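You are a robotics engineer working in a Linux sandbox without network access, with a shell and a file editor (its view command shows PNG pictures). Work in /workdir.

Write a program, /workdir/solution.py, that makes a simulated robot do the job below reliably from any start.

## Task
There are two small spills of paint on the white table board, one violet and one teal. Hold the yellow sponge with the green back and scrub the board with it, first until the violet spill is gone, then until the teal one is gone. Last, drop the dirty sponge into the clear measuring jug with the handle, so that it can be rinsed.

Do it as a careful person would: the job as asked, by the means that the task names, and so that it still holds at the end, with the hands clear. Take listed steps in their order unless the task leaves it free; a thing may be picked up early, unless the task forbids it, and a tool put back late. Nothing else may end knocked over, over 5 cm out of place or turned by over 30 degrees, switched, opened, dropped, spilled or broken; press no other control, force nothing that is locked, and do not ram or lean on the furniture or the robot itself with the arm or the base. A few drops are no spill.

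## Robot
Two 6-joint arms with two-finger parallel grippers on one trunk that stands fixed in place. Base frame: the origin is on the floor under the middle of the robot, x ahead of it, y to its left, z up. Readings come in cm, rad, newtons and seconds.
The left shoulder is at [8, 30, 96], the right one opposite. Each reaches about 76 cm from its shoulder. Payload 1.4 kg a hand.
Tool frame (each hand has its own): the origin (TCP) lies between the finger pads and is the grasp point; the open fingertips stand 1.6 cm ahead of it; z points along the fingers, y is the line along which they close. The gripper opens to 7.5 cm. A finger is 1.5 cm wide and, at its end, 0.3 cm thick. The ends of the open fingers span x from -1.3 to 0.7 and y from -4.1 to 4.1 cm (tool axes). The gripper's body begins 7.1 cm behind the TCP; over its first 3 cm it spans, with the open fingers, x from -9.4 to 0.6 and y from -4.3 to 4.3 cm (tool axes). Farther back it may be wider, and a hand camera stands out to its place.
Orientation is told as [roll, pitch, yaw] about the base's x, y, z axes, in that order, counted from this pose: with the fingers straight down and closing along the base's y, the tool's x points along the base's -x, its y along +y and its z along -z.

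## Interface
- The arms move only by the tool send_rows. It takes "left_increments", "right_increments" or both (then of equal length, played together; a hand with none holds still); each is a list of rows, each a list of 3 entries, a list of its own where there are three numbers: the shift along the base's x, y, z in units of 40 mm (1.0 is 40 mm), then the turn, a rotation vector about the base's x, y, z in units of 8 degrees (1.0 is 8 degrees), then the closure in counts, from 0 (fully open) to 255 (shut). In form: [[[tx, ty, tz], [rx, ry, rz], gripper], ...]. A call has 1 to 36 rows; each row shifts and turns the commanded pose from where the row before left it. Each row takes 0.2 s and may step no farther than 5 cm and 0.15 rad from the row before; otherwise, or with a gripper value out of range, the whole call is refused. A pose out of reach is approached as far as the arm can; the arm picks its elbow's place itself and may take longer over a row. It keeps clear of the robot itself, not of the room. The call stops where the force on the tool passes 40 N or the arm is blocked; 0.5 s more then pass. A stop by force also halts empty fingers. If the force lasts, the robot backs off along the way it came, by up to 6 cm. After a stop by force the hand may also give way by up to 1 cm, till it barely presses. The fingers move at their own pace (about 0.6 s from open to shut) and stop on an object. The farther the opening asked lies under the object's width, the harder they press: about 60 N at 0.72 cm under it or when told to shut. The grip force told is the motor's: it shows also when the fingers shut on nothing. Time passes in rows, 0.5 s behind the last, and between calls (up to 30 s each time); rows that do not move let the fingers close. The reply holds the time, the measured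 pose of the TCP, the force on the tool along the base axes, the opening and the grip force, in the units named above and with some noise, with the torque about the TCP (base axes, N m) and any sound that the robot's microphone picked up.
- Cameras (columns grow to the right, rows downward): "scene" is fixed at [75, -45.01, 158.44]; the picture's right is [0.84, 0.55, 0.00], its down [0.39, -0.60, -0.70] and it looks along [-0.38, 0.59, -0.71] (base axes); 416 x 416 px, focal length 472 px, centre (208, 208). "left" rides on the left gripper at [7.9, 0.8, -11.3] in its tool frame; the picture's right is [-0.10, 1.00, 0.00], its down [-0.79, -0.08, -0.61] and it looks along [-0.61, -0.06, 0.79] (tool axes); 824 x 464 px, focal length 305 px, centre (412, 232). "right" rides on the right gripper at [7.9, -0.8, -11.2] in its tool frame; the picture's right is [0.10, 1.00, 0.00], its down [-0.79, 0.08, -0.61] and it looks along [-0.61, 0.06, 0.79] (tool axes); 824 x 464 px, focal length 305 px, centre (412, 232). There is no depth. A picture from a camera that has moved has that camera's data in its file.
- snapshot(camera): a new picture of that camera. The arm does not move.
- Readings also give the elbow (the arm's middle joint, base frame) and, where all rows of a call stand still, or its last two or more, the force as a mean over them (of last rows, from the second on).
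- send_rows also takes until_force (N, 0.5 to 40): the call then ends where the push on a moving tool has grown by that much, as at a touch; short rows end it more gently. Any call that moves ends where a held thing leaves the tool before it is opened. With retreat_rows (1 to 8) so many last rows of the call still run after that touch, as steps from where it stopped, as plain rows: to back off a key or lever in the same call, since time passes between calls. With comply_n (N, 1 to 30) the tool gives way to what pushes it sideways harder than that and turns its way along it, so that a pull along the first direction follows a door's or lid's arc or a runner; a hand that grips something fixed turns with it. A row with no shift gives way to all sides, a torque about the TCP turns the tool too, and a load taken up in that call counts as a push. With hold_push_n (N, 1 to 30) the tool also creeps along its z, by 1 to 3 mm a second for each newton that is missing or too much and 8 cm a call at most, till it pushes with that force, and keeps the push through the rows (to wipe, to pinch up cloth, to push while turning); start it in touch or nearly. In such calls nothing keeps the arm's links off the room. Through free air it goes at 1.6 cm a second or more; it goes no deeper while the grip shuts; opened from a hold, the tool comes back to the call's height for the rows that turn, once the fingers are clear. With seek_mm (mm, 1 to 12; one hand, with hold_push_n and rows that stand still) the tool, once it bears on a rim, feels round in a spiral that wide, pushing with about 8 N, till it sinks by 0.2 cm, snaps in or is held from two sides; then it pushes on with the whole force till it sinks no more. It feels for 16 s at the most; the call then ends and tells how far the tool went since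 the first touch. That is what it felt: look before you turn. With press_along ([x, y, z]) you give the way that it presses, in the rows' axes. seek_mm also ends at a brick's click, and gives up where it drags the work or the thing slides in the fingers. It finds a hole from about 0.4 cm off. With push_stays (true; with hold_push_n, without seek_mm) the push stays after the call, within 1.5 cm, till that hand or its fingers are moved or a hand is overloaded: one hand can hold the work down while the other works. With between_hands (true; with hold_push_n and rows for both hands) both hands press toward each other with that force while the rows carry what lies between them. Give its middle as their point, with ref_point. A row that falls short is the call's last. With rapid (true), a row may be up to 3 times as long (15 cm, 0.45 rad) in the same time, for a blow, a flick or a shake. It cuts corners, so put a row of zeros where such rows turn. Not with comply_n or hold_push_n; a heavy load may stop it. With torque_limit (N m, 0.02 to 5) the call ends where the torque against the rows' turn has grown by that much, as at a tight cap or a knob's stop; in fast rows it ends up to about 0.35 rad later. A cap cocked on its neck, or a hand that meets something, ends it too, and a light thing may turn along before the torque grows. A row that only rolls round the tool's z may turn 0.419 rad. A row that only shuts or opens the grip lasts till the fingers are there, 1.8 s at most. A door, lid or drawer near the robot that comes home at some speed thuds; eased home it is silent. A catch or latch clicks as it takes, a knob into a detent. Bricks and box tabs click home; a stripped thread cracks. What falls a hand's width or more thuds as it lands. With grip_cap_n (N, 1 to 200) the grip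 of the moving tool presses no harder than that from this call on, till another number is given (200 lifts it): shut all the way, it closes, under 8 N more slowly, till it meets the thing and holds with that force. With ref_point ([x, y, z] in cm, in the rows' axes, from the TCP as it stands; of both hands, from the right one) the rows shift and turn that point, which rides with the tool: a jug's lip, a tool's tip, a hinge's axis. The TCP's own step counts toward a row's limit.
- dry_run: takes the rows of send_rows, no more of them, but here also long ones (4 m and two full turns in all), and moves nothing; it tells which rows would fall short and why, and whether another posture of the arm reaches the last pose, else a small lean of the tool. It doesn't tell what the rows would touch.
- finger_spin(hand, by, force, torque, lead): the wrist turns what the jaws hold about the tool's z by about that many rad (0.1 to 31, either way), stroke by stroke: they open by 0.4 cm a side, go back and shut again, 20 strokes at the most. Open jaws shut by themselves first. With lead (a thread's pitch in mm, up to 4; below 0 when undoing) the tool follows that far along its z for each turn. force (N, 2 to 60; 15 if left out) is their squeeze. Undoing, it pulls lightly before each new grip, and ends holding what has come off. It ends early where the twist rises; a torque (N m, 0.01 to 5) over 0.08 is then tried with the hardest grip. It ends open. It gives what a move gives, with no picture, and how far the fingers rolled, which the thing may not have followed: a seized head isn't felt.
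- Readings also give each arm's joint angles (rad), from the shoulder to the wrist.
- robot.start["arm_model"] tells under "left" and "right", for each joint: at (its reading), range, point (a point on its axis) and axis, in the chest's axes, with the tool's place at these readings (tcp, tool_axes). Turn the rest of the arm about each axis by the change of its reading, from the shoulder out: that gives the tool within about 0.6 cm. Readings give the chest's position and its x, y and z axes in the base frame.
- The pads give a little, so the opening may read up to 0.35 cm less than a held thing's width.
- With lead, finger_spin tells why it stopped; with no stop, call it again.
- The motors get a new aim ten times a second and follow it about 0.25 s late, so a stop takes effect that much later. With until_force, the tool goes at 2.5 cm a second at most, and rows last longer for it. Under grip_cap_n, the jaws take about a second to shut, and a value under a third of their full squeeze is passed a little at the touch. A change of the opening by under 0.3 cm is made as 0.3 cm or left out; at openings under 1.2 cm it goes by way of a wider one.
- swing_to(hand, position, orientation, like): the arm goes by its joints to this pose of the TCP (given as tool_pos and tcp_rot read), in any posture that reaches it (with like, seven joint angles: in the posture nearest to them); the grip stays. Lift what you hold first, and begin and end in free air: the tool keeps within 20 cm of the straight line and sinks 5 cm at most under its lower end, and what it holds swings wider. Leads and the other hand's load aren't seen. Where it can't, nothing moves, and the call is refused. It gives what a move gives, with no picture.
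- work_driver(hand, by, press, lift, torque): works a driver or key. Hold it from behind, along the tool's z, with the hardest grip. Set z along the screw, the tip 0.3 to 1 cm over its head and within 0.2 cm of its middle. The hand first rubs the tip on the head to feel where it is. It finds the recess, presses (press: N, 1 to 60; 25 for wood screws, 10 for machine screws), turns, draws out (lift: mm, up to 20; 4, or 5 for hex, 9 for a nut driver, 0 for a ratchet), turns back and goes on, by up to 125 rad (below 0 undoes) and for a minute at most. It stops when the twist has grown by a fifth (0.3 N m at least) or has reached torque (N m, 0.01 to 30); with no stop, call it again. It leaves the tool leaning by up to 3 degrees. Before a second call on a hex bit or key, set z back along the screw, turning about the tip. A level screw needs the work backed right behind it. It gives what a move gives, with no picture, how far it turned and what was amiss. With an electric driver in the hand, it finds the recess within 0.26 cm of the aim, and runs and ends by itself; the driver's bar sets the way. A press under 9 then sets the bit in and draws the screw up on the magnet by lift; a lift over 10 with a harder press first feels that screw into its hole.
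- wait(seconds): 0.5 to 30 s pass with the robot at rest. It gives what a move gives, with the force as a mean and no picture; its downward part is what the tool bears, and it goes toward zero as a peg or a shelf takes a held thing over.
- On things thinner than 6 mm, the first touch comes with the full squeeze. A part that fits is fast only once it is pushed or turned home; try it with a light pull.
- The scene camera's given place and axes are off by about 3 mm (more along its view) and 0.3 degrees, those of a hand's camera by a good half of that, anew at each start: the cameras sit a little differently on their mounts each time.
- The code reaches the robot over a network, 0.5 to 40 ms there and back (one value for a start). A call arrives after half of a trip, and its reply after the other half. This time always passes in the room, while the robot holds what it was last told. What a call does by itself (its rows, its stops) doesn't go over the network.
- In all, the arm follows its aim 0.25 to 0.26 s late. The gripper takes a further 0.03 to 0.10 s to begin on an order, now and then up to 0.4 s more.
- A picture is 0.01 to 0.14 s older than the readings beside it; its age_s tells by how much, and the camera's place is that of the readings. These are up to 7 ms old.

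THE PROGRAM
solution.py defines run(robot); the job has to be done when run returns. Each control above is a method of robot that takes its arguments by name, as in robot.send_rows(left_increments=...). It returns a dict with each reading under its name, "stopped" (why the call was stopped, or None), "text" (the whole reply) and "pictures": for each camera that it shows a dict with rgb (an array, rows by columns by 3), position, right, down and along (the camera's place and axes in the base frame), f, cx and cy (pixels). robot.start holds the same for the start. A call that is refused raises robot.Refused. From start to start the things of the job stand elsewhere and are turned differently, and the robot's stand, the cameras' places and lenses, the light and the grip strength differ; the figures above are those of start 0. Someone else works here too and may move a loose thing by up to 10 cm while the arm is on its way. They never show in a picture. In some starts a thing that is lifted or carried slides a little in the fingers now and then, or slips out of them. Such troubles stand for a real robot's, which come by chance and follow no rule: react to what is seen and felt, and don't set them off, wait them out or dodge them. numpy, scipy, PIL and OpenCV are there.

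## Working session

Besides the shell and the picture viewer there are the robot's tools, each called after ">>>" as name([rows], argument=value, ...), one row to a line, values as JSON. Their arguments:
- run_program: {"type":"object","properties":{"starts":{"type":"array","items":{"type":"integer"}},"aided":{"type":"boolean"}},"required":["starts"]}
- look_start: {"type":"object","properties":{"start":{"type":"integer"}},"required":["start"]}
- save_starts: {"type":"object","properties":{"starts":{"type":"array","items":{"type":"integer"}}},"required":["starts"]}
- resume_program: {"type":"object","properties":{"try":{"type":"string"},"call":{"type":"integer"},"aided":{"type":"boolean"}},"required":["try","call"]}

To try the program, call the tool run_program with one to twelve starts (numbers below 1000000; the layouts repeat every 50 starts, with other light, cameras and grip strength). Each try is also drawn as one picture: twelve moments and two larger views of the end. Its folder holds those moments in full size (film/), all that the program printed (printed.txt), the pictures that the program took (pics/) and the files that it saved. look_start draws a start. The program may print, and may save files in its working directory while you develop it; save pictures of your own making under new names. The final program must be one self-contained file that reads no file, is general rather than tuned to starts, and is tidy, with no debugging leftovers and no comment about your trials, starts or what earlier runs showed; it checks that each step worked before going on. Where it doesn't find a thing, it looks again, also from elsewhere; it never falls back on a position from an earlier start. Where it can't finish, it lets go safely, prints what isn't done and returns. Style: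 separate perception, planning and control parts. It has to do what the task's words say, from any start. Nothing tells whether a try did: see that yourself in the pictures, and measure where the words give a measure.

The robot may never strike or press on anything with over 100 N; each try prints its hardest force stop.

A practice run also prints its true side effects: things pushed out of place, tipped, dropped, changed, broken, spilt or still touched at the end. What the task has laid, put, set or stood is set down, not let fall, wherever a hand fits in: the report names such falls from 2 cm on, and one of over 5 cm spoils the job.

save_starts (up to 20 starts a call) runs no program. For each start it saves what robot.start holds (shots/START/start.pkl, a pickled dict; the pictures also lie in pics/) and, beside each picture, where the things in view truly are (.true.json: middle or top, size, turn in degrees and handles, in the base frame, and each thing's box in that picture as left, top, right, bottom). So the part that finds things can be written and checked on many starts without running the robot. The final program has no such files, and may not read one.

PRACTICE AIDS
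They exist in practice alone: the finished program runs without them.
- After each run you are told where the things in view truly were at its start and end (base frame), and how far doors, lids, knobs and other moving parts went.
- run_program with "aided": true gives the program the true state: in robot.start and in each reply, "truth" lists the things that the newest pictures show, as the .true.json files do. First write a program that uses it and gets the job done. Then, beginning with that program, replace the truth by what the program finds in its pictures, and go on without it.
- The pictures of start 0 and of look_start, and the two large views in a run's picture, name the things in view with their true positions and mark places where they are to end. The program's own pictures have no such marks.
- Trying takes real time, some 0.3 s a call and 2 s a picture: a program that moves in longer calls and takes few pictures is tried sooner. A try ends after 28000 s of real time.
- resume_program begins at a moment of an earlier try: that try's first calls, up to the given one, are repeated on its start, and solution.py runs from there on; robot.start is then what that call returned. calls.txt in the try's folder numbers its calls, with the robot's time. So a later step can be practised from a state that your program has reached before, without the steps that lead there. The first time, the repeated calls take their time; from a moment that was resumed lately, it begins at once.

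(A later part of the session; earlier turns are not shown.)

```bash
cd /workdir && cat build.sh && wc -l src/*.py && cat src/a_head.py src/b_perception.py
```

```text
#!/bin/sh
cd /workdir; cat src/*.py > perc.py
if [ "$1" = final ]; then cp perc.py solution.py; else cat perc.py dev_tail.py > solution.py; fi
python3 -c "import solution"; wc -l solution.py
  128 src/a_head.py
  490 src/b_perception.py
  323 src/c_planning.py
  468 src/d_control.py
 1409 total
"""Scrub the violet and then the teal spill off the board, and drop the sponge into the jug.

Lengths are in cm and angles in rad. A pose is a 4 x 4 matrix in the base frame as the
scene camera sees it. The arms' own readings are centimetres and degrees off that frame,
so each arm is calibrated on the things that its hand camera sees.
"""
from contextlib import suppress
from dataclasses import dataclass, replace
from functools import cached_property
from itertools import product

import cv2
import numpy as np
from scipy.ndimage import grey_dilation
from scipy.optimize import least_squares
from scipy.spatial.distance import cdist
from scipy.spatial.transform import Rotation

BOARD_Z = 76.0
WORK_AREA = (22.0, 86.0, -42.0, 42.0)       # x from, x to, y from, y to
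SPONGE_SIZE = np.array([9.1, 6.15, 3.2])
SPONGE_BACK = 0.9                           # thickness of the green layer
JUG_HEIGHT = 14.5
JUG_FOOT_RADIUS, JUG_RIM_RADIUS, JUG_SPOUT_RADIUS = 4.95, 6.0, 7.2
RIM_Z = BOARD_Z + JUG_HEIGHT
OPEN = 7.5                                  # the widest opening of the fingers
COLOURS = ("violet", "teal")
UP = np.array([0.0, 0.0, 1.0])
deg = np.radians


class Setback(Exception):
    """A step did not work out; it may be tried again after a fresh look."""


class Slip(Setback):
    """The robot stopped as it felt the sponge go. A soft sponge may only have given a little."""


# ======================================================================================
# Geometry
# ======================================================================================

def pose(axes=np.eye(3), position=(0.0, 0.0, 0.0)):
    matrix = np.eye(4)
    matrix[:3, :3], matrix[:3, 3] = axes, position
    return matrix


def turn(vector):
    return cv2.Rodrigues(np.asarray(vector, float))[0]


def carry(frame, points):
    return np.asarray(points) @ frame[:3, :3].T + frame[:3, 3]


def carry_balls(frame, balls):
    """Balls, as rows of x, y, z and radius, taken from a frame's own axes to the base's."""
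    return np.column_stack([carry(frame, balls[:, :3]), balls[:, 3]])


def unit(vectors):
    return vectors / (np.linalg.norm(vectors, axis=-1, keepdims=True) + 1e-9)


def moved(frame, shift, spin=(0.0, 0.0, 0.0)):
    """The pose shifted, and turned about its own origin, along the base axes."""
    return pose(turn(spin) @ frame[:3, :3], frame[:3, 3] + shift)


def step_between(start, end):
    """The shift and the rotation vector that take one pose to the other."""
    spin = Rotation.from_matrix(end[:3, :3] @ start[:3, :3].T).as_rotvec()
    return end[:3, 3] - start[:3, 3], spin


def is_near(first, second, distance, angle):
    shift, spin = step_between(first, second)
    return np.linalg.norm(shift) <= distance and np.linalg.norm(spin) <= angle


def interpolate(start, end, distance, angle):
    """Poses on the straight way to the end, no farther apart than the given steps."""
    shift, spin = step_between(start, end)
    count = int(max(np.linalg.norm(shift) / distance, np.linalg.norm(spin) / angle)) + 1
    return [moved(start, shift * k / count, spin * k / count) for k in range(1, count + 1)]


def heading(angle):
    return np.stack([np.cos(angle), np.sin(angle), np.zeros_like(angle)], -1)


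def on_board(xy, height=0.0):
    return np.insert(np.asarray(xy, float), 2, BOARD_Z + height, axis=-1)


def hand_axes(yaw, tilt, lean=0.0):
    """Tool axes for fingers that point down, then swing by tilt towards the heading yaw."""
    return turn(UP * yaw) @ turn([0, -tilt, 0]) @ turn([lean, 0, 0]) @ np.diag([-1.0, 1.0, -1.0])


def box_corners(half):
    return np.array(list(product((-1, 1), repeat=3))) * half


def square_grid(centre, radius, step):
    offsets = np.arange(-radius, radius + step / 2, step)
    return np.stack(np.meshgrid(centre[0] + offsets, centre[1] + offsets, indexing="ij"), -1)


def work_grid(step):
    x0, x1, y0, y1 = WORK_AREA
    return np.stack(np.meshgrid(np.arange(x0, x1, step), np.arange(y0, y1, step), indexing="ij"), -1)


def sight_blocked(eye, rays, balls):
    """Which of the sight lines pass through a ball."""
    towards = balls[:, :3] - eye
    tangent = np.sum(towards ** 2, axis=1) - balls[:, 3] ** 2
    return (rays @ towards[tangent > 0].T > np.sqrt(tangent[tangent > 0])).any(-1)


def in_work_area(xy):
    x0, x1, y0, y1 = WORK_AREA
    return (x0 <= xy[..., 0]) & (xy[..., 0] <= x1) & (y0 <= xy[..., 1]) & (xy[..., 1] <= y1)


# ======================================================================================
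# Perception
# ======================================================================================

def disc(radius):
    return cv2.getStructuringElement(cv2.MORPH_ELLIPSE, (2 * radius + 1, 2 * radius + 1))


def grown(mask, radius):
    return cv2.dilate(mask.astype(np.uint8), disc(radius)) > 0


def despeckled(mask):
    return cv2.morphologyEx(mask.astype(np.uint8), cv2.MORPH_OPEN, np.ones((3, 3))) > 0


def blobs(mask, least_pixels):
    count, labels, stats, _ = cv2.connectedComponentsWithStats(mask.astype(np.uint8))
    return [labels == k for k in range(1, count) if stats[k, cv2.CC_STAT_AREA] >= least_pixels]


def filled_hull(mask):
    hull = cv2.convexHull(np.argwhere(mask)[:, ::-1].astype(np.int32))
    return cv2.fillConvexPoly(np.zeros(mask.shape, np.uint8), hull, 1) > 0


def is_white(log_colour):
    return (log_colour.min(2) > -0.55) & (np.ptp(log_colour, axis=2) < 0.16)


def pixels_of(mask):
    return np.argwhere(mask)[:, ::-1] + 0.5


def camera_pose(picture):
    return pose(np.column_stack([picture[name] for name in ("right", "down", "along")]), picture["position"])


class View:
    """A picture with its camera's pose, and balls that stand for the arms in its way."""

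    def __init__(self, picture, frame, balls):
        self.frame, self.eye, self.balls = frame, frame[:3, 3], balls
        self.rgb = np.asarray(picture["rgb"])
        self.focal = picture["f"]
        self.centre = np.array([picture["cx"], picture["cy"]])

    def depth(self, points):
        return (points - self.eye) @ self.frame[:3, 2]

    def project(self, points):
        local = (points - self.eye) @ self.frame[:3, :3]
        return self.centre + self.focal * local[..., :2] / np.maximum(local[..., 2:], 0.5)

    def rays(self, pixels):
        flat = (pixels - self.centre) / self.focal
        return unit(flat @ self.frame[:3, :2].T + self.frame[:3, 2])

    def at_height(self, pixels, z):
        rays = self.rays(pixels)
        return self.eye + rays * (z - self.eye[2]) / np.minimum(rays[..., 2:], -1e-3)

    def sample(self, image, points):
        """The image's values at a 2-D array of points; NaN outside the picture."""
        pixels = (self.project(points) - 0.5).astype(np.float32)
        return cv2.remap(image, pixels[..., 0], pixels[..., 1], cv2.INTER_LINEAR,
                         borderValue=(np.nan,) * 3)

    @cached_property
    def coarse_pixels(self):
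        height, width = self.rgb.shape[:2]
        return np.dstack(np.meshgrid(np.arange(2, width, 4), np.arange(2, height, 4)))

    @cached_property
    def colour(self):
        """The picture scaled so that the board is a neutral white of about 1."""
        few = self.rgb[2::4, 2::4].astype(np.float32)
        over_board = in_work_area(self.at_height(self.coarse_pixels, BOARD_Z))
        pale = few[over_board & (few.min(2) > 0.7 * few.max(2)) & (few.max(2) > 80)]
        pale = pale if len(pale) > 50 else few.reshape(-1, 3)
        white = np.median(pale[pale.sum(1) >= np.median(pale.sum(1))], 0)
        return cv2.GaussianBlur((self.rgb + np.float32(2)) / (white + 2), (0, 0), 0.7)

    @cached_property
    def hsv(self):
        return cv2.split(cv2.cvtColor(self.colour, cv2.COLOR_RGB2HSV))

    @cached_property
    def green(self):
        hue, saturation, value = self.hsv
        return despeckled((hue > 85) & (hue < 168) & (saturation > 0.2) & (value > 0.08))

    @cached_property
    def sponge_coloured(self):
        hue, saturation, value = self.hsv
        yellow = (hue > 42) & (hue <= 85) & (saturation > 0.33) & (value > 0.15)
        both = (yellow | self.green).astype(np.uint8)
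        return despeckled(cv2.morphologyEx(both, cv2.MORPH_CLOSE, np.ones((3, 3))))

    @cached_property
    def dark(self):
        """Pixels of the robot's dark grey."""
        _, saturation, value = self.hsv
        return despeckled((value < 0.36) & (saturation < 0.25) & ~self.sponge_coloured)

    @cached_property
    def blocked(self):
        """Pixels that the arms may cover."""
        coarse = sight_blocked(self.eye, self.rays(self.coarse_pixels), self.balls).astype(np.uint8)
        return cv2.resize(coarse, self.rgb.shape[1::-1], interpolation=cv2.INTER_NEAREST) > 0

    @cached_property
    def log_colour(self):
        """The logarithm of the colour; NaN where the arms or the sponge are in the way."""
        hidden = self.blocked | grown(self.sponge_coloured, 2)
        return np.where(hidden[..., None], np.float32(np.nan), np.log(self.colour))

    @cached_property
    def shade_slope(self):
        """The gradient of the log brightness, per pixel."""
        shade = cv2.GaussianBlur(self.log_colour.mean(2), (3, 3), 0.6)
        return np.dstack([cv2.Sobel(shade, -1, 1, 0), cv2.Sobel(shade, -1, 0, 1)]) / 8

    def board_map(self, grid):
        """The log colour of the board at a grid of places, as seen from straight above."""
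        return self.sample(self.log_colour, on_board(grid))

    def covered(self, places, surface, radius):
        """Which places are seen through, or just past, a thing with these points on it."""
        balls = np.column_stack([surface, np.full(len(surface), radius)])
        return sight_blocked(self.eye, unit(places - self.eye), balls)


# ---- The sponge ----------------------------------------------------------------------

def rounded_slab(bottom, top, radius=0.6, bevel=0.18):
    """Points on a layer of the sponge, in the sponge's own axes (z towards its back)."""
    arc = np.linspace(0, np.pi / 2, 4)
    rings = ((bottom, bevel), (bottom + bevel, 0), (top - bevel, 0), (top, bevel))
    return np.array([[sx * (SPONGE_SIZE[0] / 2 - radius + (radius - inset) * np.cos(a)),
                      sy * (SPONGE_SIZE[1] / 2 - radius + (radius - inset) * np.sin(a)), z]
                     for (z, inset), sx, sy, a in product(rings, (-1, 1), (-1, 1), arc)])


SEAM_Z = SPONGE_SIZE[2] / 2 - SPONGE_BACK
WHOLE_SLAB = rounded_slab(-SPONGE_SIZE[2] / 2, SPONGE_SIZE[2] / 2)
GREEN_SLAB = rounded_slab(SEAM_Z, SPONGE_SIZE[2] / 2)
YELLOW_SLAB = rounded_slab(-SPONGE_SIZE[2] / 2, SEAM_Z)
WAYS_TO_LIE = (np.eye(3), turn([np.pi, 0, 0]), turn([np.pi / 2, 0, 0]), turn([0, np.pi / 2, 0]))


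@dataclass(frozen=True)
class Sponge:
    frame: np.ndarray       # at its middle, with z upwards when it rests on the board
    lie: np.ndarray         # its own axes within that frame

    @property
    def centre(self):
        return self.frame[:3, 3]

    @property
    def half(self):
        return np.abs(self.lie) @ SPONGE_SIZE / 2

    @property
    def corners(self):
        return carry(self.frame, box_corners(self.half))

    def carried(self, frame):
        return replace(self, frame=frame @ self.frame)

    def turned(self, angle):
        """The same sponge, described in a frame that is turned about its z."""
        spin = turn(UP * angle)
        return Sponge(self.frame @ pose(spin), spin.T @ self.lie)

    def outlines(self, view):
        """Hulls in the picture of the whole and of the nearer layer; and if that is green."""
        own = self.frame @ pose(self.lie)
        green_nearer = (view.eye - self.centre) @ own[:3, 2] > SEAM_Z
        slabs = (WHOLE_SLAB, GREEN_SLAB if green_nearer else YELLOW_SLAB)
        hulls = [view.project(carry(own, slab)) for slab in slabs]
        return [h[cv2.convexHull(h.astype(np.float32), returnPoints=False)[:, 0]]
                for h in hulls], green_nearer


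def distance_outside(hull, points):
    normals = unit(np.roll(hull, -1, 0) - hull)[:, ::-1] * [1, -1]
    if np.sum((hull.mean(0) - hull) * normals) > 0:
        normals = -normals
    return (points @ normals.T - np.sum(hull * normals, 1)).max(1)


class SpongePatch:
    """A green and yellow patch of a picture, to which the sponge's shape is fitted."""

    def __init__(self, view, mask):
        self.view, self.mask = view, mask
        self.green = mask & view.green
        self.middle = pixels_of(mask).mean(0)

    @cached_property
    def edges(self):
        """Free outline points of the whole, of its yellow part and of its green part."""
        cut_off = grown(self.view.dark, 3)
        cut_off[:2], cut_off[-2:], cut_off[:, :2], cut_off[:, -2:] = True, True, True, True
        found = []
        for mask in (self.mask, despeckled(self.mask & ~self.green), self.green):
            lines = cv2.findContours(mask.astype(np.uint8), cv2.RETR_EXTERNAL, cv2.CHAIN_APPROX_NONE)[0]
            line = max(lines, key=len)[:, 0] if lines else np.zeros((0, 2), int)
            line = line[~cut_off[line[:, 1], line[:, 0]]]
            found.append(line[::1 + len(line) // 200] + 0.5)
        return found

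    def agreement(self, sponge):
        """The share (0 to 1) of the pixels on which the shape and the patch agree."""
        (whole, layer), green_nearer = sponge.outlines(self.view)
        drawn = np.zeros(self.mask.shape, np.uint8)
        for hull, green in ((whole, not green_nearer), (layer, green_nearer)):
            cv2.fillConvexPoly(drawn, np.round((hull - 0.5) * 8).astype(np.int32), 1 + int(green), shift=3)
        counted = self.mask | ((drawn > 0) & ~self.view.dark)
        return np.mean(drawn[counted] == self.mask[counted] * (1 + self.green[counted]))

    def fit(self, guess, lift_spread, tilt_spread):
        """The pose near the guess whose outlines lie best on those of the patch."""
        spread = np.array([5.0, 5.0, lift_spread, tilt_spread, tilt_spread, 0.5])
        layer_edge = self.edges[1 + int(guess.outlines(self.view)[1])]

        def candidate(change):
            return replace(guess, frame=moved(guess.frame, change[:3], change[3:]))

        def misfit(change):
            (whole, layer), _ = candidate(change).outlines(self.view)
            return np.concatenate([distance_outside(whole, self.edges[0]) + 0.5,
                                   distance_outside(layer, layer_edge) + 0.5, change / spread])

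        change = np.zeros(6)
        for softness in (15.0, 1.0):
            change = least_squares(misfit, change, loss="soft_l1", f_scale=softness,
                                   x_scale=np.minimum(spread, [1, 1, 1, 0.1, 0.1, 0.1]), max_nfev=25).x
        return candidate(change)

    def resting_sponge(self):
        """The best fit among the ways in which the sponge can rest on the board."""
        fits = []
        for lie in WAYS_TO_LIE:
            centre = self.view.at_height(self.middle, BOARD_Z + Sponge(np.eye(4), lie).half[2])
            guesses = [Sponge(pose(turn(UP * yaw), centre), lie) for yaw in deg(np.arange(0, 360, 20))]
            fits.append(self.fit(max(guesses, key=self.agreement), 0.005, 0.001))
            if self.agreement(fits[-1]) > 0.85:
                break
        return max(fits, key=self.agreement)


def sponge_patches(view):
    """The green and yellow patches of a picture, largest first."""
    return [SpongePatch(view, mask) for mask in sorted(blobs(view.sponge_coloured, 60), key=np.sum)[::-1]]


def find_sponge(view, least_agreement=0.75):
    """The sponge where it rests on the board, or None."""
    best = None
    for patch in sponge_patches(view):
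        place = view.at_height(patch.middle, BOARD_Z + 2)
        area = patch.mask.sum() * (view.depth(place) / view.focal) ** 2
        if in_work_area(place) and 12 < area < 160:
            sponge = patch.resting_sponge()
            if patch.agreement(sponge) >= least_agreement:
                best, least_agreement = sponge, patch.agreement(sponge)
    return best


def track_sponge(view, expected, least_agreement=0.8):
    """The sponge's full pose as a hand camera sees it near the expected one, or None."""
    distance = np.linalg.norm(expected.centre - view.eye)
    for patch in sponge_patches(view)[:8]:
        shift = view.eye + distance * view.rays(patch.middle) - expected.centre
        if np.linalg.norm(shift) < 2.0 + 0.2 * distance:
            guess = max(expected, replace(expected, frame=moved(expected.frame, shift)), key=patch.agreement)
            sponge = patch.fit(guess, 3.0, 0.1)
            if patch.agreement(sponge) >= least_agreement:
                return sponge
    return None


# ---- The paint -----------------------------------------------------------------------

MAP_STEP = 0.15


@dataclass(frozen=True)
class Spill:
    centre: np.ndarray
    radius: float
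    whole: bool             # seen with nothing in the way


def tint(log_colour, colour):
    """How strongly a log colour leans towards violet or teal."""
    red, green, blue = np.moveaxis(log_colour, -1, 0)
    if colour == "violet":
        return np.minimum(blue - green, 3 * (red - green) + 0.03)
    return np.minimum(green - red, 1.5 * (blue - red)) - 2 * np.maximum(np.abs(blue - green) - 0.2, 0)


def find_spill(view, colour):
    """The puddle of that colour on the white board, or None.

    Glare can whiten all but a puddle's edge, so the hull of the tinted pixels is taken.
    """
    grid = work_grid(MAP_STEP)
    board = view.board_map(grid)
    unseen = np.isnan(board[..., 0])
    board = np.nan_to_num(board)
    strength, white = tint(board, colour), is_white(board)
    tinted = (strength > 0.07) & (board.max(2) > -1.6)
    best, best_weight = None, 0.0
    for blob in blobs(grown(tinted, 4), 400):
        inside = filled_hull(blob & tinted)
        ring = grown(inside, 12) & ~grown(inside, 5) & ~unseen
        area = inside.sum() * MAP_STEP ** 2
        weight = np.minimum(strength[blob & tinted], 0.4).sum()
        if 5 < area < 70 and ring.any() and white[ring].mean() > 0.7 and weight > best_weight:
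            centre = grid[inside].mean(0)
            radius = np.linalg.norm(grid[inside] - centre, axis=1).max()
            if radius < 6.5:
                best, best_weight = Spill(centre, radius, not unseen[grown(inside, 3)].any()), weight
    return best


def smooth_known(values, known, sigma):
    weight = cv2.GaussianBlur(known.astype(np.float32), (0, 0), sigma) + 1e-6
    total = cv2.GaussianBlur(np.where(known[..., None], values, 0).astype(np.float32), (0, 0), sigma)
    return total / weight[..., None]


def paint_left(before, after, spill, colour, grid):
    """Masks on the grid: where paint or a smear is left, and where that could be judged.

    The board is compared with a picture from before the scrubbing, with the puddle painted
    out, so that old stains and shadows do not count.
    """
    old, new = before.board_map(grid), after.board_map(grid)
    around = np.linalg.norm(grid - spill.centre, axis=-1) < spill.radius + 1.2
    bare = smooth_known(old, (old.min(2) > -0.9) & ~around, 1.5 / MAP_STEP)
    odd = around & ~(np.abs(old - bare).max(2) < 0.05)
    puddle = grown(sum(blobs(odd, 1.5 / MAP_STEP ** 2), np.zeros_like(odd)), 2)
    known = (old.min(2) > -0.9) & ~puddle
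    judged = ~grown(np.isnan(new[..., 0]) | ~(known | puddle), 3)
    old = np.where(known[..., None], old, bare)
    new = cv2.GaussianBlur(np.where(np.isnan(new), old, new), (0, 0), 1.0)
    old = cv2.GaussianBlur(old, (0, 0), 1.0)
    new -= smooth_known(new - old, judged & (np.abs(new - old).max(2) < 0.3), 4.0 / MAP_STEP)
    slack = disc(int(0.6 / MAP_STEP))
    darker = cv2.erode(old.mean(2), slack) - new.mean(2)
    tinted = tint(new, colour) - cv2.dilate(tint(old, colour), slack)
    return judged & ((darker > 0.05) | (tinted > 0.05)), judged


def find_remains(befores, afters, spill, colour, jug):
    """What scrubbing has left, largest first, and which share of the spill's place was in sight."""
    grid = square_grid(spill.centre, 12.0, MAP_STEP)
    distance = np.linalg.norm(grid - spill.centre, axis=-1)
    marks = seen = np.zeros(distance.shape, bool)
    for before, after in zip(befores, afters):
        clear = ~after.covered(on_board(grid), jug.surface, 1.5) & (distance < 10.5)
        mask, judged = paint_left(before, after, spill, colour, grid)
        marks, seen = marks | (mask & clear), seen | (judged & clear)
    found = [Spill(grid[blob].mean(0), MAP_STEP * np.sqrt(blob.sum() / np.pi), True)
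             for blob in blobs(marks, 0.12 / MAP_STEP ** 2)]
    return sorted(found, key=lambda mark: -mark.radius), seen[distance < spill.radius + 1].mean()


# ---- Other things --------------------------------------------------------------------

def find_clutter(views, sponge, spills):
    """Points round whatever else is on the board: there no view shows it bare."""
    grid = work_grid(0.5)
    scene, *others = [view.board_map(grid) for view in views]
    board = filled_hull(max(blobs(is_white(scene), 1), key=np.sum))
    taken = ~grown(~board, 4) & ~is_white(scene) & ~np.isnan(scene[..., 0])
    for other in others:
        taken &= grown(~is_white(other), 5)
    from_sponge = np.abs(carry(np.linalg.inv(sponge.frame), on_board(grid)))[..., :2]
    taken &= np.any(from_sponge > sponge.half[:2] + 1.2, axis=-1)
    for spill in spills:
        taken &= np.linalg.norm(grid - spill.centre, axis=-1) > spill.radius + 2.0
    taken = despeckled(taken)
    return grid[taken & grown(~taken, 1)]


# ---- The jug -------------------------------------------------------------------------

HANDLE_LINE = np.vstack([np.linspace([6.3, 11.2], [8.9, 11.2], 5),      # radius and height
                         np.linspace([9.7, 10.2], [9.6, 4.0], 10)])
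HANDLE_HALF_WIDTH, HANDLE_HALF_THICKNESS = 1.0, 0.4


def jug_radius(height):
    return JUG_FOOT_RADIUS + (JUG_RIM_RADIUS - JUG_FOOT_RADIUS) * height / JUG_HEIGHT


def round_axis(axis, angle, radius, height):
    """Points at these angles, radii and heights round upright axes on the board."""
    return np.stack(np.broadcast_arrays(axis[..., 0] + radius * np.cos(angle),
                                        axis[..., 1] + radius * np.sin(angle), BOARD_Z + height), -1)


@dataclass(frozen=True)
class Jug:
    axis: np.ndarray
    handles: np.ndarray     # the headings in which the handle may point

    @cached_property
    def surface(self):
        """Points on the wall, and wherever the handle and the spout may be."""
        heights, handles = np.linspace(0, JUG_HEIGHT, 9)[:, None], self.handles[:, None]
        parts = [round_axis(self.axis, deg(np.arange(0, 360, 15)), jug_radius(heights), heights),
                 round_axis(self.axis, handles + np.pi, JUG_SPOUT_RADIUS, JUG_HEIGHT)]
        parts += [round_axis(self.axis, handles + aside, *(HANDLE_LINE[::2].T + 0.6)) for aside in (-0.1, 0.1)]
        return np.vstack([part.reshape(-1, 3) for part in parts])


def edge_marks(view, curves):
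    """Per curve, from -1 to 1: how much of it runs on a picture edge that is darker on its left.

    Also tells which share of the curve is in sight.
    """
    normals = unit(np.gradient(view.project(curves), axis=1))[..., ::-1] * [-1, 1]
    slope = view.sample(view.shade_slope, curves)
    marks = np.sum(unit(slope) * normals, -1) ** 5 * np.minimum(np.linalg.norm(slope, axis=-1) / 0.015, 1)
    return np.nan_to_num(marks).mean(1), np.isfinite(marks).mean(1)


def jug_scores(view, places):
    """How well the jug's outline fits at each place, up to 1.

    Each layer of the clear wall darkens what lies behind it by a few per cent, in a sharp step.
    """
    towards = view.eye[:2] - places
    azimuth = np.arctan2(towards[:, 1:], towards[:, :1])
    grazing = jug_radius(view.eye[2] - BOARD_Z) / np.linalg.norm(towards, axis=1, keepdims=True)
    spread = np.arccos(np.minimum(grazing, 0.95))
    arc, side = np.linspace(-1, 1, 14), np.linspace(0.08, 0.92, 8) * JUG_HEIGHT
    score = seen = 0.0
    for weight, angle, height in ((0.22, spread * arc, 0.0),                    # the foot
                                  (0.18, spread, side), (0.18, -spread, side[::-1]),
                                  (0.27, np.pi + (np.pi - spread) * arc, JUG_HEIGHT),
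                                  (-0.15, 0.8 * spread * arc, JUG_HEIGHT)):     # the near rim
        marks, share = edge_marks(view, round_axis(places[:, None], azimuth + angle, jug_radius(height), height))
        score, seen = score + weight * marks, seen + abs(weight) * share
    return score / np.maximum(seen, 0.75)


def handle_scores(view, axis, headings):
    """How well the handle's two edges fit at each heading."""
    line = round_axis(axis, headings[:, None], *HANDLE_LINE.T)
    across = unit(np.cross(np.gradient(line, axis=1), line - view.eye))
    broadside = np.abs(np.sum(across * heading(headings[:, None] + np.pi / 2), -1, keepdims=True))
    across *= HANDLE_HALF_THICKNESS + (HANDLE_HALF_WIDTH - HANDLE_HALF_THICKNESS) * broadside
    return (edge_marks(view, line - across)[0] - edge_marks(view, line + across)[0]) / 2


def find_jug(views, near=None):
    """The jug where the views agree on it, or None. The first view is trusted most."""
    grid = work_grid(0.5) if near is None else square_grid(near, 14.0, 0.5)
    maps = [jug_scores(view, grid.reshape(-1, 2)).reshape(grid.shape[:2]) for view in views]
    votes = sum(np.maximum(cv2.dilate(scores, disc(3)) - 0.2, 0) for scores in maps)
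    places = square_grid(grid.reshape(-1, 2)[votes.argmax()], 3.0, 0.1).reshape(-1, 2)
    scores = np.array([jug_scores(view, places) for view in views])
    axes, weights = places[scores.argmax(1)], np.maximum(scores.max(1) - 0.3, 0)
    if weights.sum() < 0.2:
        return None
    headings = deg(np.arange(0, 360, 4))
    handle = sum(grey_dilation(handle_scores(view, axis, headings), 3, mode="wrap")
                 for view, axis, weight in zip(views, axes, weights) if weight > 0)
    weights[0] *= 3
    return Jug(np.average(axes, axis=0, weights=weights ** 2), headings[handle >= handle.max() - 0.2])


def is_sponge_in_jug(views, jug):
    """Whether two views or more see the sponge's colours low in the jug, and none sees it outside."""
    inside, sightings = on_board(jug.axis, 4.5), 0
    for view in views:
        rays = [view.rays(pixels_of(mask).mean(0)) for mask in blobs(view.sponge_coloured, 25)]
        sightings += any(np.linalg.norm(np.cross(ray, inside - view.eye)) < 3.5 for ray in rays)
    resting = find_sponge(views[0], 0.8)
    return sightings >= 2 and not (resting and np.linalg.norm(resting.centre[:2] - jug.axis) > 7.5)
```

```bash
cd /workdir && cat src/c_planning.py
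```

```text
# ======================================================================================
# Planning
# ======================================================================================

BARRED = 1000.0         # the cost from which on a pose cannot be used
HOVER = 7.0             # how high above the board the hand and its load travel, at the least
CLUTTER_HEIGHT = 5.5    # how tall the other things near the work are taken to be
SCRUB_RADIUS = 4.5
DRAG_LENGTH, DRAG_OPENING = 9.0, 2.0
FINGERTIP = np.array([-0.6, 0.0, 1.6])
SQUEEZED_OUT = 0.6      # how far the pinch pushes the sponge along the fingers
FINGER_BALLS = np.array([[-0.3, 0.2, 0.9, 0.9], [-0.5, 0.5, -0.7, 1.1], [-0.6, 0.8, -2.4, 1.3],
                         [-0.7, 1.1, -4.3, 1.5], [-0.8, 1.3, -6.3, 1.8], [-2.6, 0.7, -2.4, 1.4],
                         [-4.2, 1.0, -4.9, 2.0], [-6.6, 1.0, -5.8, 1.7], [-8.5, 0.9, -6.9, 1.6]])
BODY_BALLS = np.array([[-1.2, y, -8.6, 2.3] for y in (-3.0, 0.0, 3.0)]
                      + [[-6.0, y, -8.8, 3.4] for y in (-2.0, 2.0)]
                      + [[-4.3, 0.0, -12.5, 4.0], [-4.3, 0.0, -17.0, 4.0], [-10.0, 0.0, -16.6, 4.0],
                         [1.5, 0.0, -13.5, 1.6], [4.8, 0.0, -13.0, 1.6], [8.4, 0.0, -12.2, 2.2]])


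def pinch_opening(sponge):
    """The opening that squashes the sponge to about half its width, for a firm hold."""
    return 1.04 * sponge.half[1]


def hand_balls(held=None, opening=OPEN):
    """Balls in tool axes that fill the hand, its camera and the sponge that it may hold."""
    finger = FINGER_BALLS + [0, (opening if held is None else pinch_opening(held)) / 2, 0, 0]
    balls = [BODY_BALLS, finger, finger * [1, -1, 1, 1]]
    if held is not None:
        middles = list(product(*(np.linspace(1 - half, half - 1, int(half) + 1) for half in held.half)))
        balls.append(np.column_stack([carry(held.frame, middles), np.full(len(middles), 1.45)]))
    return np.vstack(balls)


@dataclass(frozen=True)
class Sighting:
    """The directions, in a hand camera's axes, in which known places were seen."""
    angles: np.ndarray
    places: np.ndarray
    directions: np.ndarray


class Kinematics:
    """An arm's joints, with the offsets that make their readings agree with the world."""

    def __init__(self, start, side):
        model = start["arm_model"][side]
        chest = pose(np.transpose(start["chest axes"]), start["chest position"])
        self.joints = [k for k, axis in enumerate(model["axis"]) if any(axis)]
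        self.rest, self.limits, points, axes = (np.array(model[key], float)[self.joints]
                                                for key in ("at", "range", "point", "axis"))
        self.points, self.axes = carry(chest, points), unit(axes) @ chest[:3, :3].T
        self.tool = chest @ pose(np.transpose(model["tool_axes"]), model["tcp"])
        self.camera = np.linalg.inv(self.tool) @ camera_pose(start["pictures"][side])
        self.base, shoulder, elbow, forearm_end, side_joint, roll_joint = self.points
        wrist = roll_joint + self.axes[5] * ((side_joint - roll_joint) @ self.axes[5])
        self.wrist = carry(np.linalg.inv(self.tool), wrist)
        self.shoulder = complex(np.hypot(*(shoulder - self.base)[:2]), (shoulder - self.base)[2])
        self.lengths = np.linalg.norm(np.diff([shoulder, elbow, forearm_end, wrist], axis=0), axis=1)
        self.signs = np.sign(self.axes[range(6), [2, 1, 1, 1, 0, 2]])
        self.zeros = self.rest - self.signs * self.posture(self.tool)
        self.limits[2, 0] = self.zeros[2] + 0.2         # the elbow is kept from straightening
        self.offsets, self.shift, self.sightings = np.zeros(6), np.zeros(3), []

    def posture(self, tool):
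        """Azimuth, shoulder, elbow bend and the three wrist angles for a pose of the tool.

        The bend is negative where the pose is out of reach.
        """
        upper, fore, link = self.lengths
        wrist = carry(tool, self.wrist) - self.base
        azimuth = np.arctan2(wrist[1], wrist[0])
        hand = hand_axes(0.0, 0.0) @ tool[:3, :3].T @ turn(UP * azimuth)
        pitch, side, roll = (np.arctan2(hand[2, 0], hand[2, 2]), -np.arcsin(np.clip(hand[2, 1], -1, 1)),
                             np.arctan2(hand[0, 1], hand[1, 1]))
        reach = complex(np.hypot(*wrist[:2]), wrist[2]) + 1j * link * np.exp(-1j * pitch) - self.shoulder
        cosine = (abs(reach) ** 2 - upper ** 2 - fore ** 2) / (2 * upper * fore)
        bend = np.arccos(max(cosine, -1.0)) if cosine < 1 else 1 - cosine
        shoulder = -np.angle(reach) - np.angle(upper + fore * np.exp(1j * bend))
        return np.array([azimuth, shoulder, bend, pitch - shoulder - bend, side, roll])

    def solve(self, tool):
        """The joint readings at which the tool truly has this pose."""
        return self.zeros + self.signs * self.posture(pose(tool[:3, :3], tool[:3, 3] - self.shift)) - self.offsets

    def margin(self, tool):
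        """The least angle that a joint has left at this pose; negative when out of range."""
        angles = self.solve(tool)
        return min(np.min(angles - self.limits[:, 0]), np.min(self.limits[:, 1] - angles),
                   angles[2] + self.offsets[2] - self.limits[2, 0])

    def links(self, angles):
        frames = [np.eye(4)]
        for point, axis, angle in zip(self.points, self.axes, angles - self.rest):
            spin = turn(axis * angle)
            frames.append(frames[-1] @ pose(spin, point - spin @ point))
        return frames[1:]

    def read_pose(self, angles):
        """The tool's pose as the robot itself reckons it."""
        return self.links(angles)[-1] @ self.tool

    def true_pose(self, angles):
        return moved(self.read_pose(angles + self.offsets), self.shift)

    def balls(self, angles, held=None):
        """Balls that fill the whole arm."""
        joints = [carry(link, point) + self.shift
                  for link, point in zip(self.links(angles + self.offsets), self.points)]
        middles = np.vstack([np.linspace(a, b, 7) for a, b in zip(joints[1:3], joints[2:4])])
        return np.vstack([np.column_stack([middles, np.full(len(middles), 5.0)]),
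                          carry_balls(self.true_pose(angles), hand_balls(held))])

    def calibrate(self, sightings):
        """Fit the joint offsets and a small shift of the base to all that was sighted so far."""
        self.sightings += sightings
        spread = np.repeat([deg(3.5), 0.7], [6, 3])

        def misfit(values):
            self.offsets, self.shift = values[:6], values[6:]
            errors = [values / spread]
            for sighting in self.sightings:
                local = carry(np.linalg.inv(self.true_pose(sighting.angles) @ self.camera), sighting.places)
                noise = deg(0.3) + 0.15 / np.linalg.norm(local, axis=1, keepdims=True)
                errors.append(((unit(local) - sighting.directions) / noise).ravel())
            return np.concatenate(errors)

        misfit(least_squares(misfit, np.zeros(9), loss="soft_l1", f_scale=2.0, x_scale=spread).x)


@dataclass(frozen=True)
class Plan:
    cost: float
    tool: np.ndarray
    sponge: Sponge = None       # for a grasp: the sponge, with x along the hand's heading
    radii: np.ndarray = None    # for scrubbing: the room to move, in twelve directions
    shift: np.ndarray = None    # for dragging: the way to go


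def cheapest(plans):
    return min(plans, key=lambda plan: plan.cost)


def shortfall(value, ample):
    return BARRED * (1 - value / ample) if value < 0 else max(0.0, 1 - value / ample) ** 2


def backed_off(tool, distance):
    return moved(tool, -distance * tool[:3, 2])


def grasp_pose(sponge, tilt, lean=0.0):
    depth = 0.8 if sponge.half[2] < 2 else 1.8
    return sponge.frame @ pose(hand_axes(0.0, tilt, lean), UP * (sponge.half[2] - depth))


def held_in(tool, sponge, forward=SQUEEZED_OUT):
    """The sponge in tool axes once the pads have centred it, squared it and pushed it forward."""
    inside = np.linalg.inv(tool) @ sponge.frame
    along, across = unit(inside[:3, 0] * [1, 0, 1]), np.array([0.0, 1.0, 0.0])
    axes = np.column_stack([along, across, np.cross(along, across)])
    return replace(sponge, frame=pose(axes, inside[:3, 3] * [1, 0, 1] + [0, 0, forward]))


def holding_over(held, place, yaw, height=0.0):
    """The tool's pose that holds the sponge level at this height above a place."""
    return pose(turn(UP * yaw), on_board(place, held.half[2] + height)) @ np.linalg.inv(held.frame)


def spiral(plan):
    """Poses that rub on the spot first, then sweep ever wider and come back in."""
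    laps = np.linspace(0, 9, 9 * 18 + 1)
    angles = 2 * np.pi * laps
    room = np.interp(angles, deg(np.arange(0, 360, 30)), plan.radii, period=2 * np.pi)
    radii = np.interp(laps, [0, 0.5, 2, 5, 7.5, 8.7, 9], np.array([0, 0.45, 0.55, 1, 1, 0.5, 0]) * SCRUB_RADIUS)
    return [moved(plan.tool, shift) for shift in np.minimum(radii, room)[:, None] * heading(angles)]


class Planner:
    """Chooses poses for one arm that it can reach and that keep clear of the jug and the clutter."""

    def __init__(self, kinematics, jug, clutter):
        self.kinematics, self.jug, self.clutter = kinematics, jug, clutter

    def bearing(self, place):
        towards = place[:2] - self.kinematics.base[:2]
        return np.arctan2(towards[1], towards[0])

    def room_from_clutter(self, balls):
        low = balls[balls[:, 2] - balls[:, 3] < BOARD_Z + CLUTTER_HEIGHT]
        return np.min(cdist(low[:, :2], self.clutter) - low[:, 3:], initial=np.inf)

    def is_cramped(self, grasp):
        return grasp.cost >= BARRED or self.room_from_clutter(carry_balls(grasp.tool, hand_balls())) < 0

    def risk(self, tool, balls, gap=0.5):
        """The cost of a pose by how near it comes to the joints' limits, the board and the things."""
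        balls = carry_balls(tool, balls)
        body = balls[:len(BODY_BALLS)]
        cost = shortfall(self.kinematics.margin(tool), 0.3)
        cost += 3 * np.clip(1 - self.room_from_clutter(balls) / 1.5, 0, 3) ** 2
        cost += shortfall(np.min(body[:, 2] - body[:, 3]) - BOARD_Z - 2.0, 2.0)
        if self.jug is not None:
            room = np.min(cdist(balls[:, :3], self.jug.surface).min(1) - balls[:, 3])
            cost += 2 * shortfall(room - gap, 3.0)
        return cost

    def route(self, start, goal, held, over_jug):
        """Waypoints to the goal: straight if that is safe, else higher and nearer to the robot."""
        balls, low, high = hand_balls(held), BOARD_Z + HOVER - 1, RIM_Z + 3

        def lifted(tool, floor, pull=0.0):
            lowest = np.min(carry(tool, balls[:, :3])[:, 2] - balls[:, 3])
            return moved(tool, UP * max(floor - lowest, 0.0) - pull * heading(self.bearing(tool[:3, 3])))

        def cost(waypoints):
            legs = zip([start] + waypoints, waypoints)
            return sum(0.1 + self.risk(tool, balls, 1.5) for leg in legs for tool in interpolate(*leg, 3.0, 0.2))

        routes = []
        for floor, pull in product([high] if over_jug else [low, RIM_Z - 3, high], (0.0, 5.0, 12.0)):
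            first, last = lifted(start, floor, pull), lifted(goal, floor, pull)
            routes += [[first, last, goal], [first, lifted(goal, low), goal]]
            if not over_jug:
                routes.append([lifted(start, low), last, goal])
        return min(routes, key=cost)

    def calibration_poses(self, sponge):
        """Poses from which the hand camera sees the sponge closely, from different sides."""
        poses = []
        for yaw, tilt, lean in deg([[0, 25, 0], [45, 25, 0], [0, 12, 20], [0, 42, 0], [0, 12, -20],
                                    [-45, 25, 0], [0, 0, 0]]):
            axes = hand_axes(self.bearing(sponge.centre) + yaw, tilt, lean)
            options = [pose(axes, sponge.centre + axes @ [1.5, 0.0, -distance]) for distance in (13, 17, 21, 26)]
            poses += [tool for tool in options if self.risk(tool, hand_balls(), 3.0) < BARRED][:1]
        return poses

    def grasp(self, sponge, use):
        """The best grasp across the sponge; use(held) is the cost of working with that hold."""
        plans, balls = [], hand_balls()
        sides = [sponge.turned(angle) for angle in deg([0, 90, 180, 270])]
        for tilt in deg([18, 24, 30, 36]):
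            for side in (side for side in sides if 2 * side.half[1] < OPEN):
                tools = {lean: grasp_pose(side, tilt, lean) for lean in deg([0, -5, 5, -10, 10])}
                best = cheapest(Plan(abs(tilt - deg(23)) * 4 + (lean / deg(6)) ** 2
                                     + sum(self.risk(backed_off(tool, back), balls) for back in (0, 4, 9)),
                                     tool, side) for lean, tool in tools.items())
                if best.cost < BARRED:
                    best = replace(best, cost=best.cost + use(held_in(tools[0.0], side)))
                plans.append(best)
        return cheapest(plans)

    def drag(self, sponge, goal):
        """The fingertips' pose on top of the sponge, and the shift that draws it into the open."""
        obstacles = np.vstack([self.jug.surface[:, :2], self.clutter])

        def worth(shift):
            places = (sponge.centre + np.outer([0.3, 0.6, 1.0], shift))[:, :2]
            room = np.minimum(cdist(places, obstacles).min(1), 9.0)
            return room.sum() - 0.5 * np.linalg.norm(places[-1] - goal)

        shift = max(DRAG_LENGTH * heading(deg(np.arange(0, 360, 15))), key=worth)
        touch = sponge.centre + UP * sponge.half[2] + 0.35 * sponge.half[:2].min() * unit(shift)
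        plans, balls = [], hand_balls(opening=DRAG_OPENING)
        for swing, tilt in product(deg(np.arange(-90, 91, 15)), deg([10, 20, 30, 40, 50])):
            axes = hand_axes(self.bearing(touch) + swing, tilt)
            tool = pose(axes, touch - axes @ FINGERTIP)
            cost = sum(self.risk(moved(tool, way), balls) for way in (0, shift / 2, shift, UP * 6))
            plans.append(Plan(cost + abs(swing) + 2 * abs(tilt - deg(25)), tool, shift=shift))
        return cheapest(plans)

    def scrub(self, held, place):
        """The pose on or just beside the place that leaves the sponge the most room to circle."""
        surface, balls, best = self.jug.surface[:, :2], hand_balls(held), Plan(BARRED, None)
        ways_out = (unit(place - surface[np.linalg.norm(surface - place, axis=1).argmin()]),
                    -heading(self.bearing(place))[:2])
        shifts = [np.zeros(2)] + [distance * way for distance in (1.2, 2.4, 4.0) for way in ways_out]
        for shift, swing in product(shifts, deg([0, 20, -20, 40, -40, 65, -65, 90, -90])):
            cost = shift @ shift + abs(swing)
            tool = holding_over(held, place + shift, self.bearing(place) + swing)
            if cost < best.cost:
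                cost += self.risk(tool, balls, 1.2) + self.risk(moved(tool, UP * 4), balls, 1.2)
            if cost < best.cost:
                radii = np.array([next((radius for radius in np.arange(SCRUB_RADIUS, 0, -0.75)
                                        if self.risk(moved(tool, radius * way), balls, 1.8) < BARRED), 0.0)
                                  for way in heading(deg(np.arange(0, 360, 30)))])
                best = cheapest([best, Plan(cost + np.mean((SCRUB_RADIUS - radii) ** 2), tool, radii=radii)])
        return best

    def inspection(self, held, site, places, scene_eye):
        """A pose over one of the places from which the hand and scene cameras see the site."""
        grid = square_grid(site, 8.0, 2.0).reshape(-1, 2)
        points = on_board(grid[np.linalg.norm(grid - site, axis=1) <= 8.0])
        plans, balls = [], hand_balls(held)
        for place, swing in product(places, deg([0, 25, -25, 50, -50, 75, -75])):
            tool = holding_over(held, place, self.bearing(place) + swing, HOVER + 2)
            camera = tool @ self.kinematics.camera
            local = carry(np.linalg.inv(camera), points)
            arm = self.kinematics.balls(self.kinematics.solve(tool), held) + [0, 0, 0, 0.5]
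            by_hand = (np.all(np.abs(local[:, :2]) < local[:, 2:] * [1.25, 0.7], axis=1)
                       & ~sight_blocked(camera[:3, 3], unit(points - camera[:3, 3]), arm))
            by_scene = ~sight_blocked(scene_eye, unit(points - scene_eye), arm + [0, 0, 0, 1.5])
            plans.append(Plan(self.risk(tool, balls, 2.0) + 8 * np.mean(~by_hand) + 3 * np.mean(~by_scene)
                              + np.linalg.norm(local, axis=1).mean() / 10 + 0.3 * abs(swing), tool))
        return cheapest(plans)

    def drop(self, held):
        """The pose that holds the sponge steeply, with its lower end in the jug's mouth."""
        plans, balls = [], hand_balls()
        for swing, tilt, dip in product(deg([0, 12, -12, 24, -24, 36, -36]), deg(np.arange(50, 95, 8)),
                                        (2.0, 0.8, -0.5)):
            axes = hand_axes(self.bearing(self.jug.axis) + swing, tilt)
            corners = held.corners @ axes.T
            lower_end = corners[np.argsort(corners[:, 2])[:4]]
            aim = 0.6 * corners.mean(0) + 0.4 * lower_end.mean(0)
            tool = pose(axes, [*(self.jug.axis - aim[:2]), RIM_Z - dip - corners[:, 2].min()])
            footprint = np.linalg.norm((corners - corners.mean(0))[:, :2], axis=1).max()
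            plans.append(Plan(self.risk(tool, balls, 1.0) + self.risk(moved(tool, UP * 5), balls)
                              + 3 * footprint - 0.5 * dip + abs(swing) - 13, tool))
        return cheapest(plans)
```

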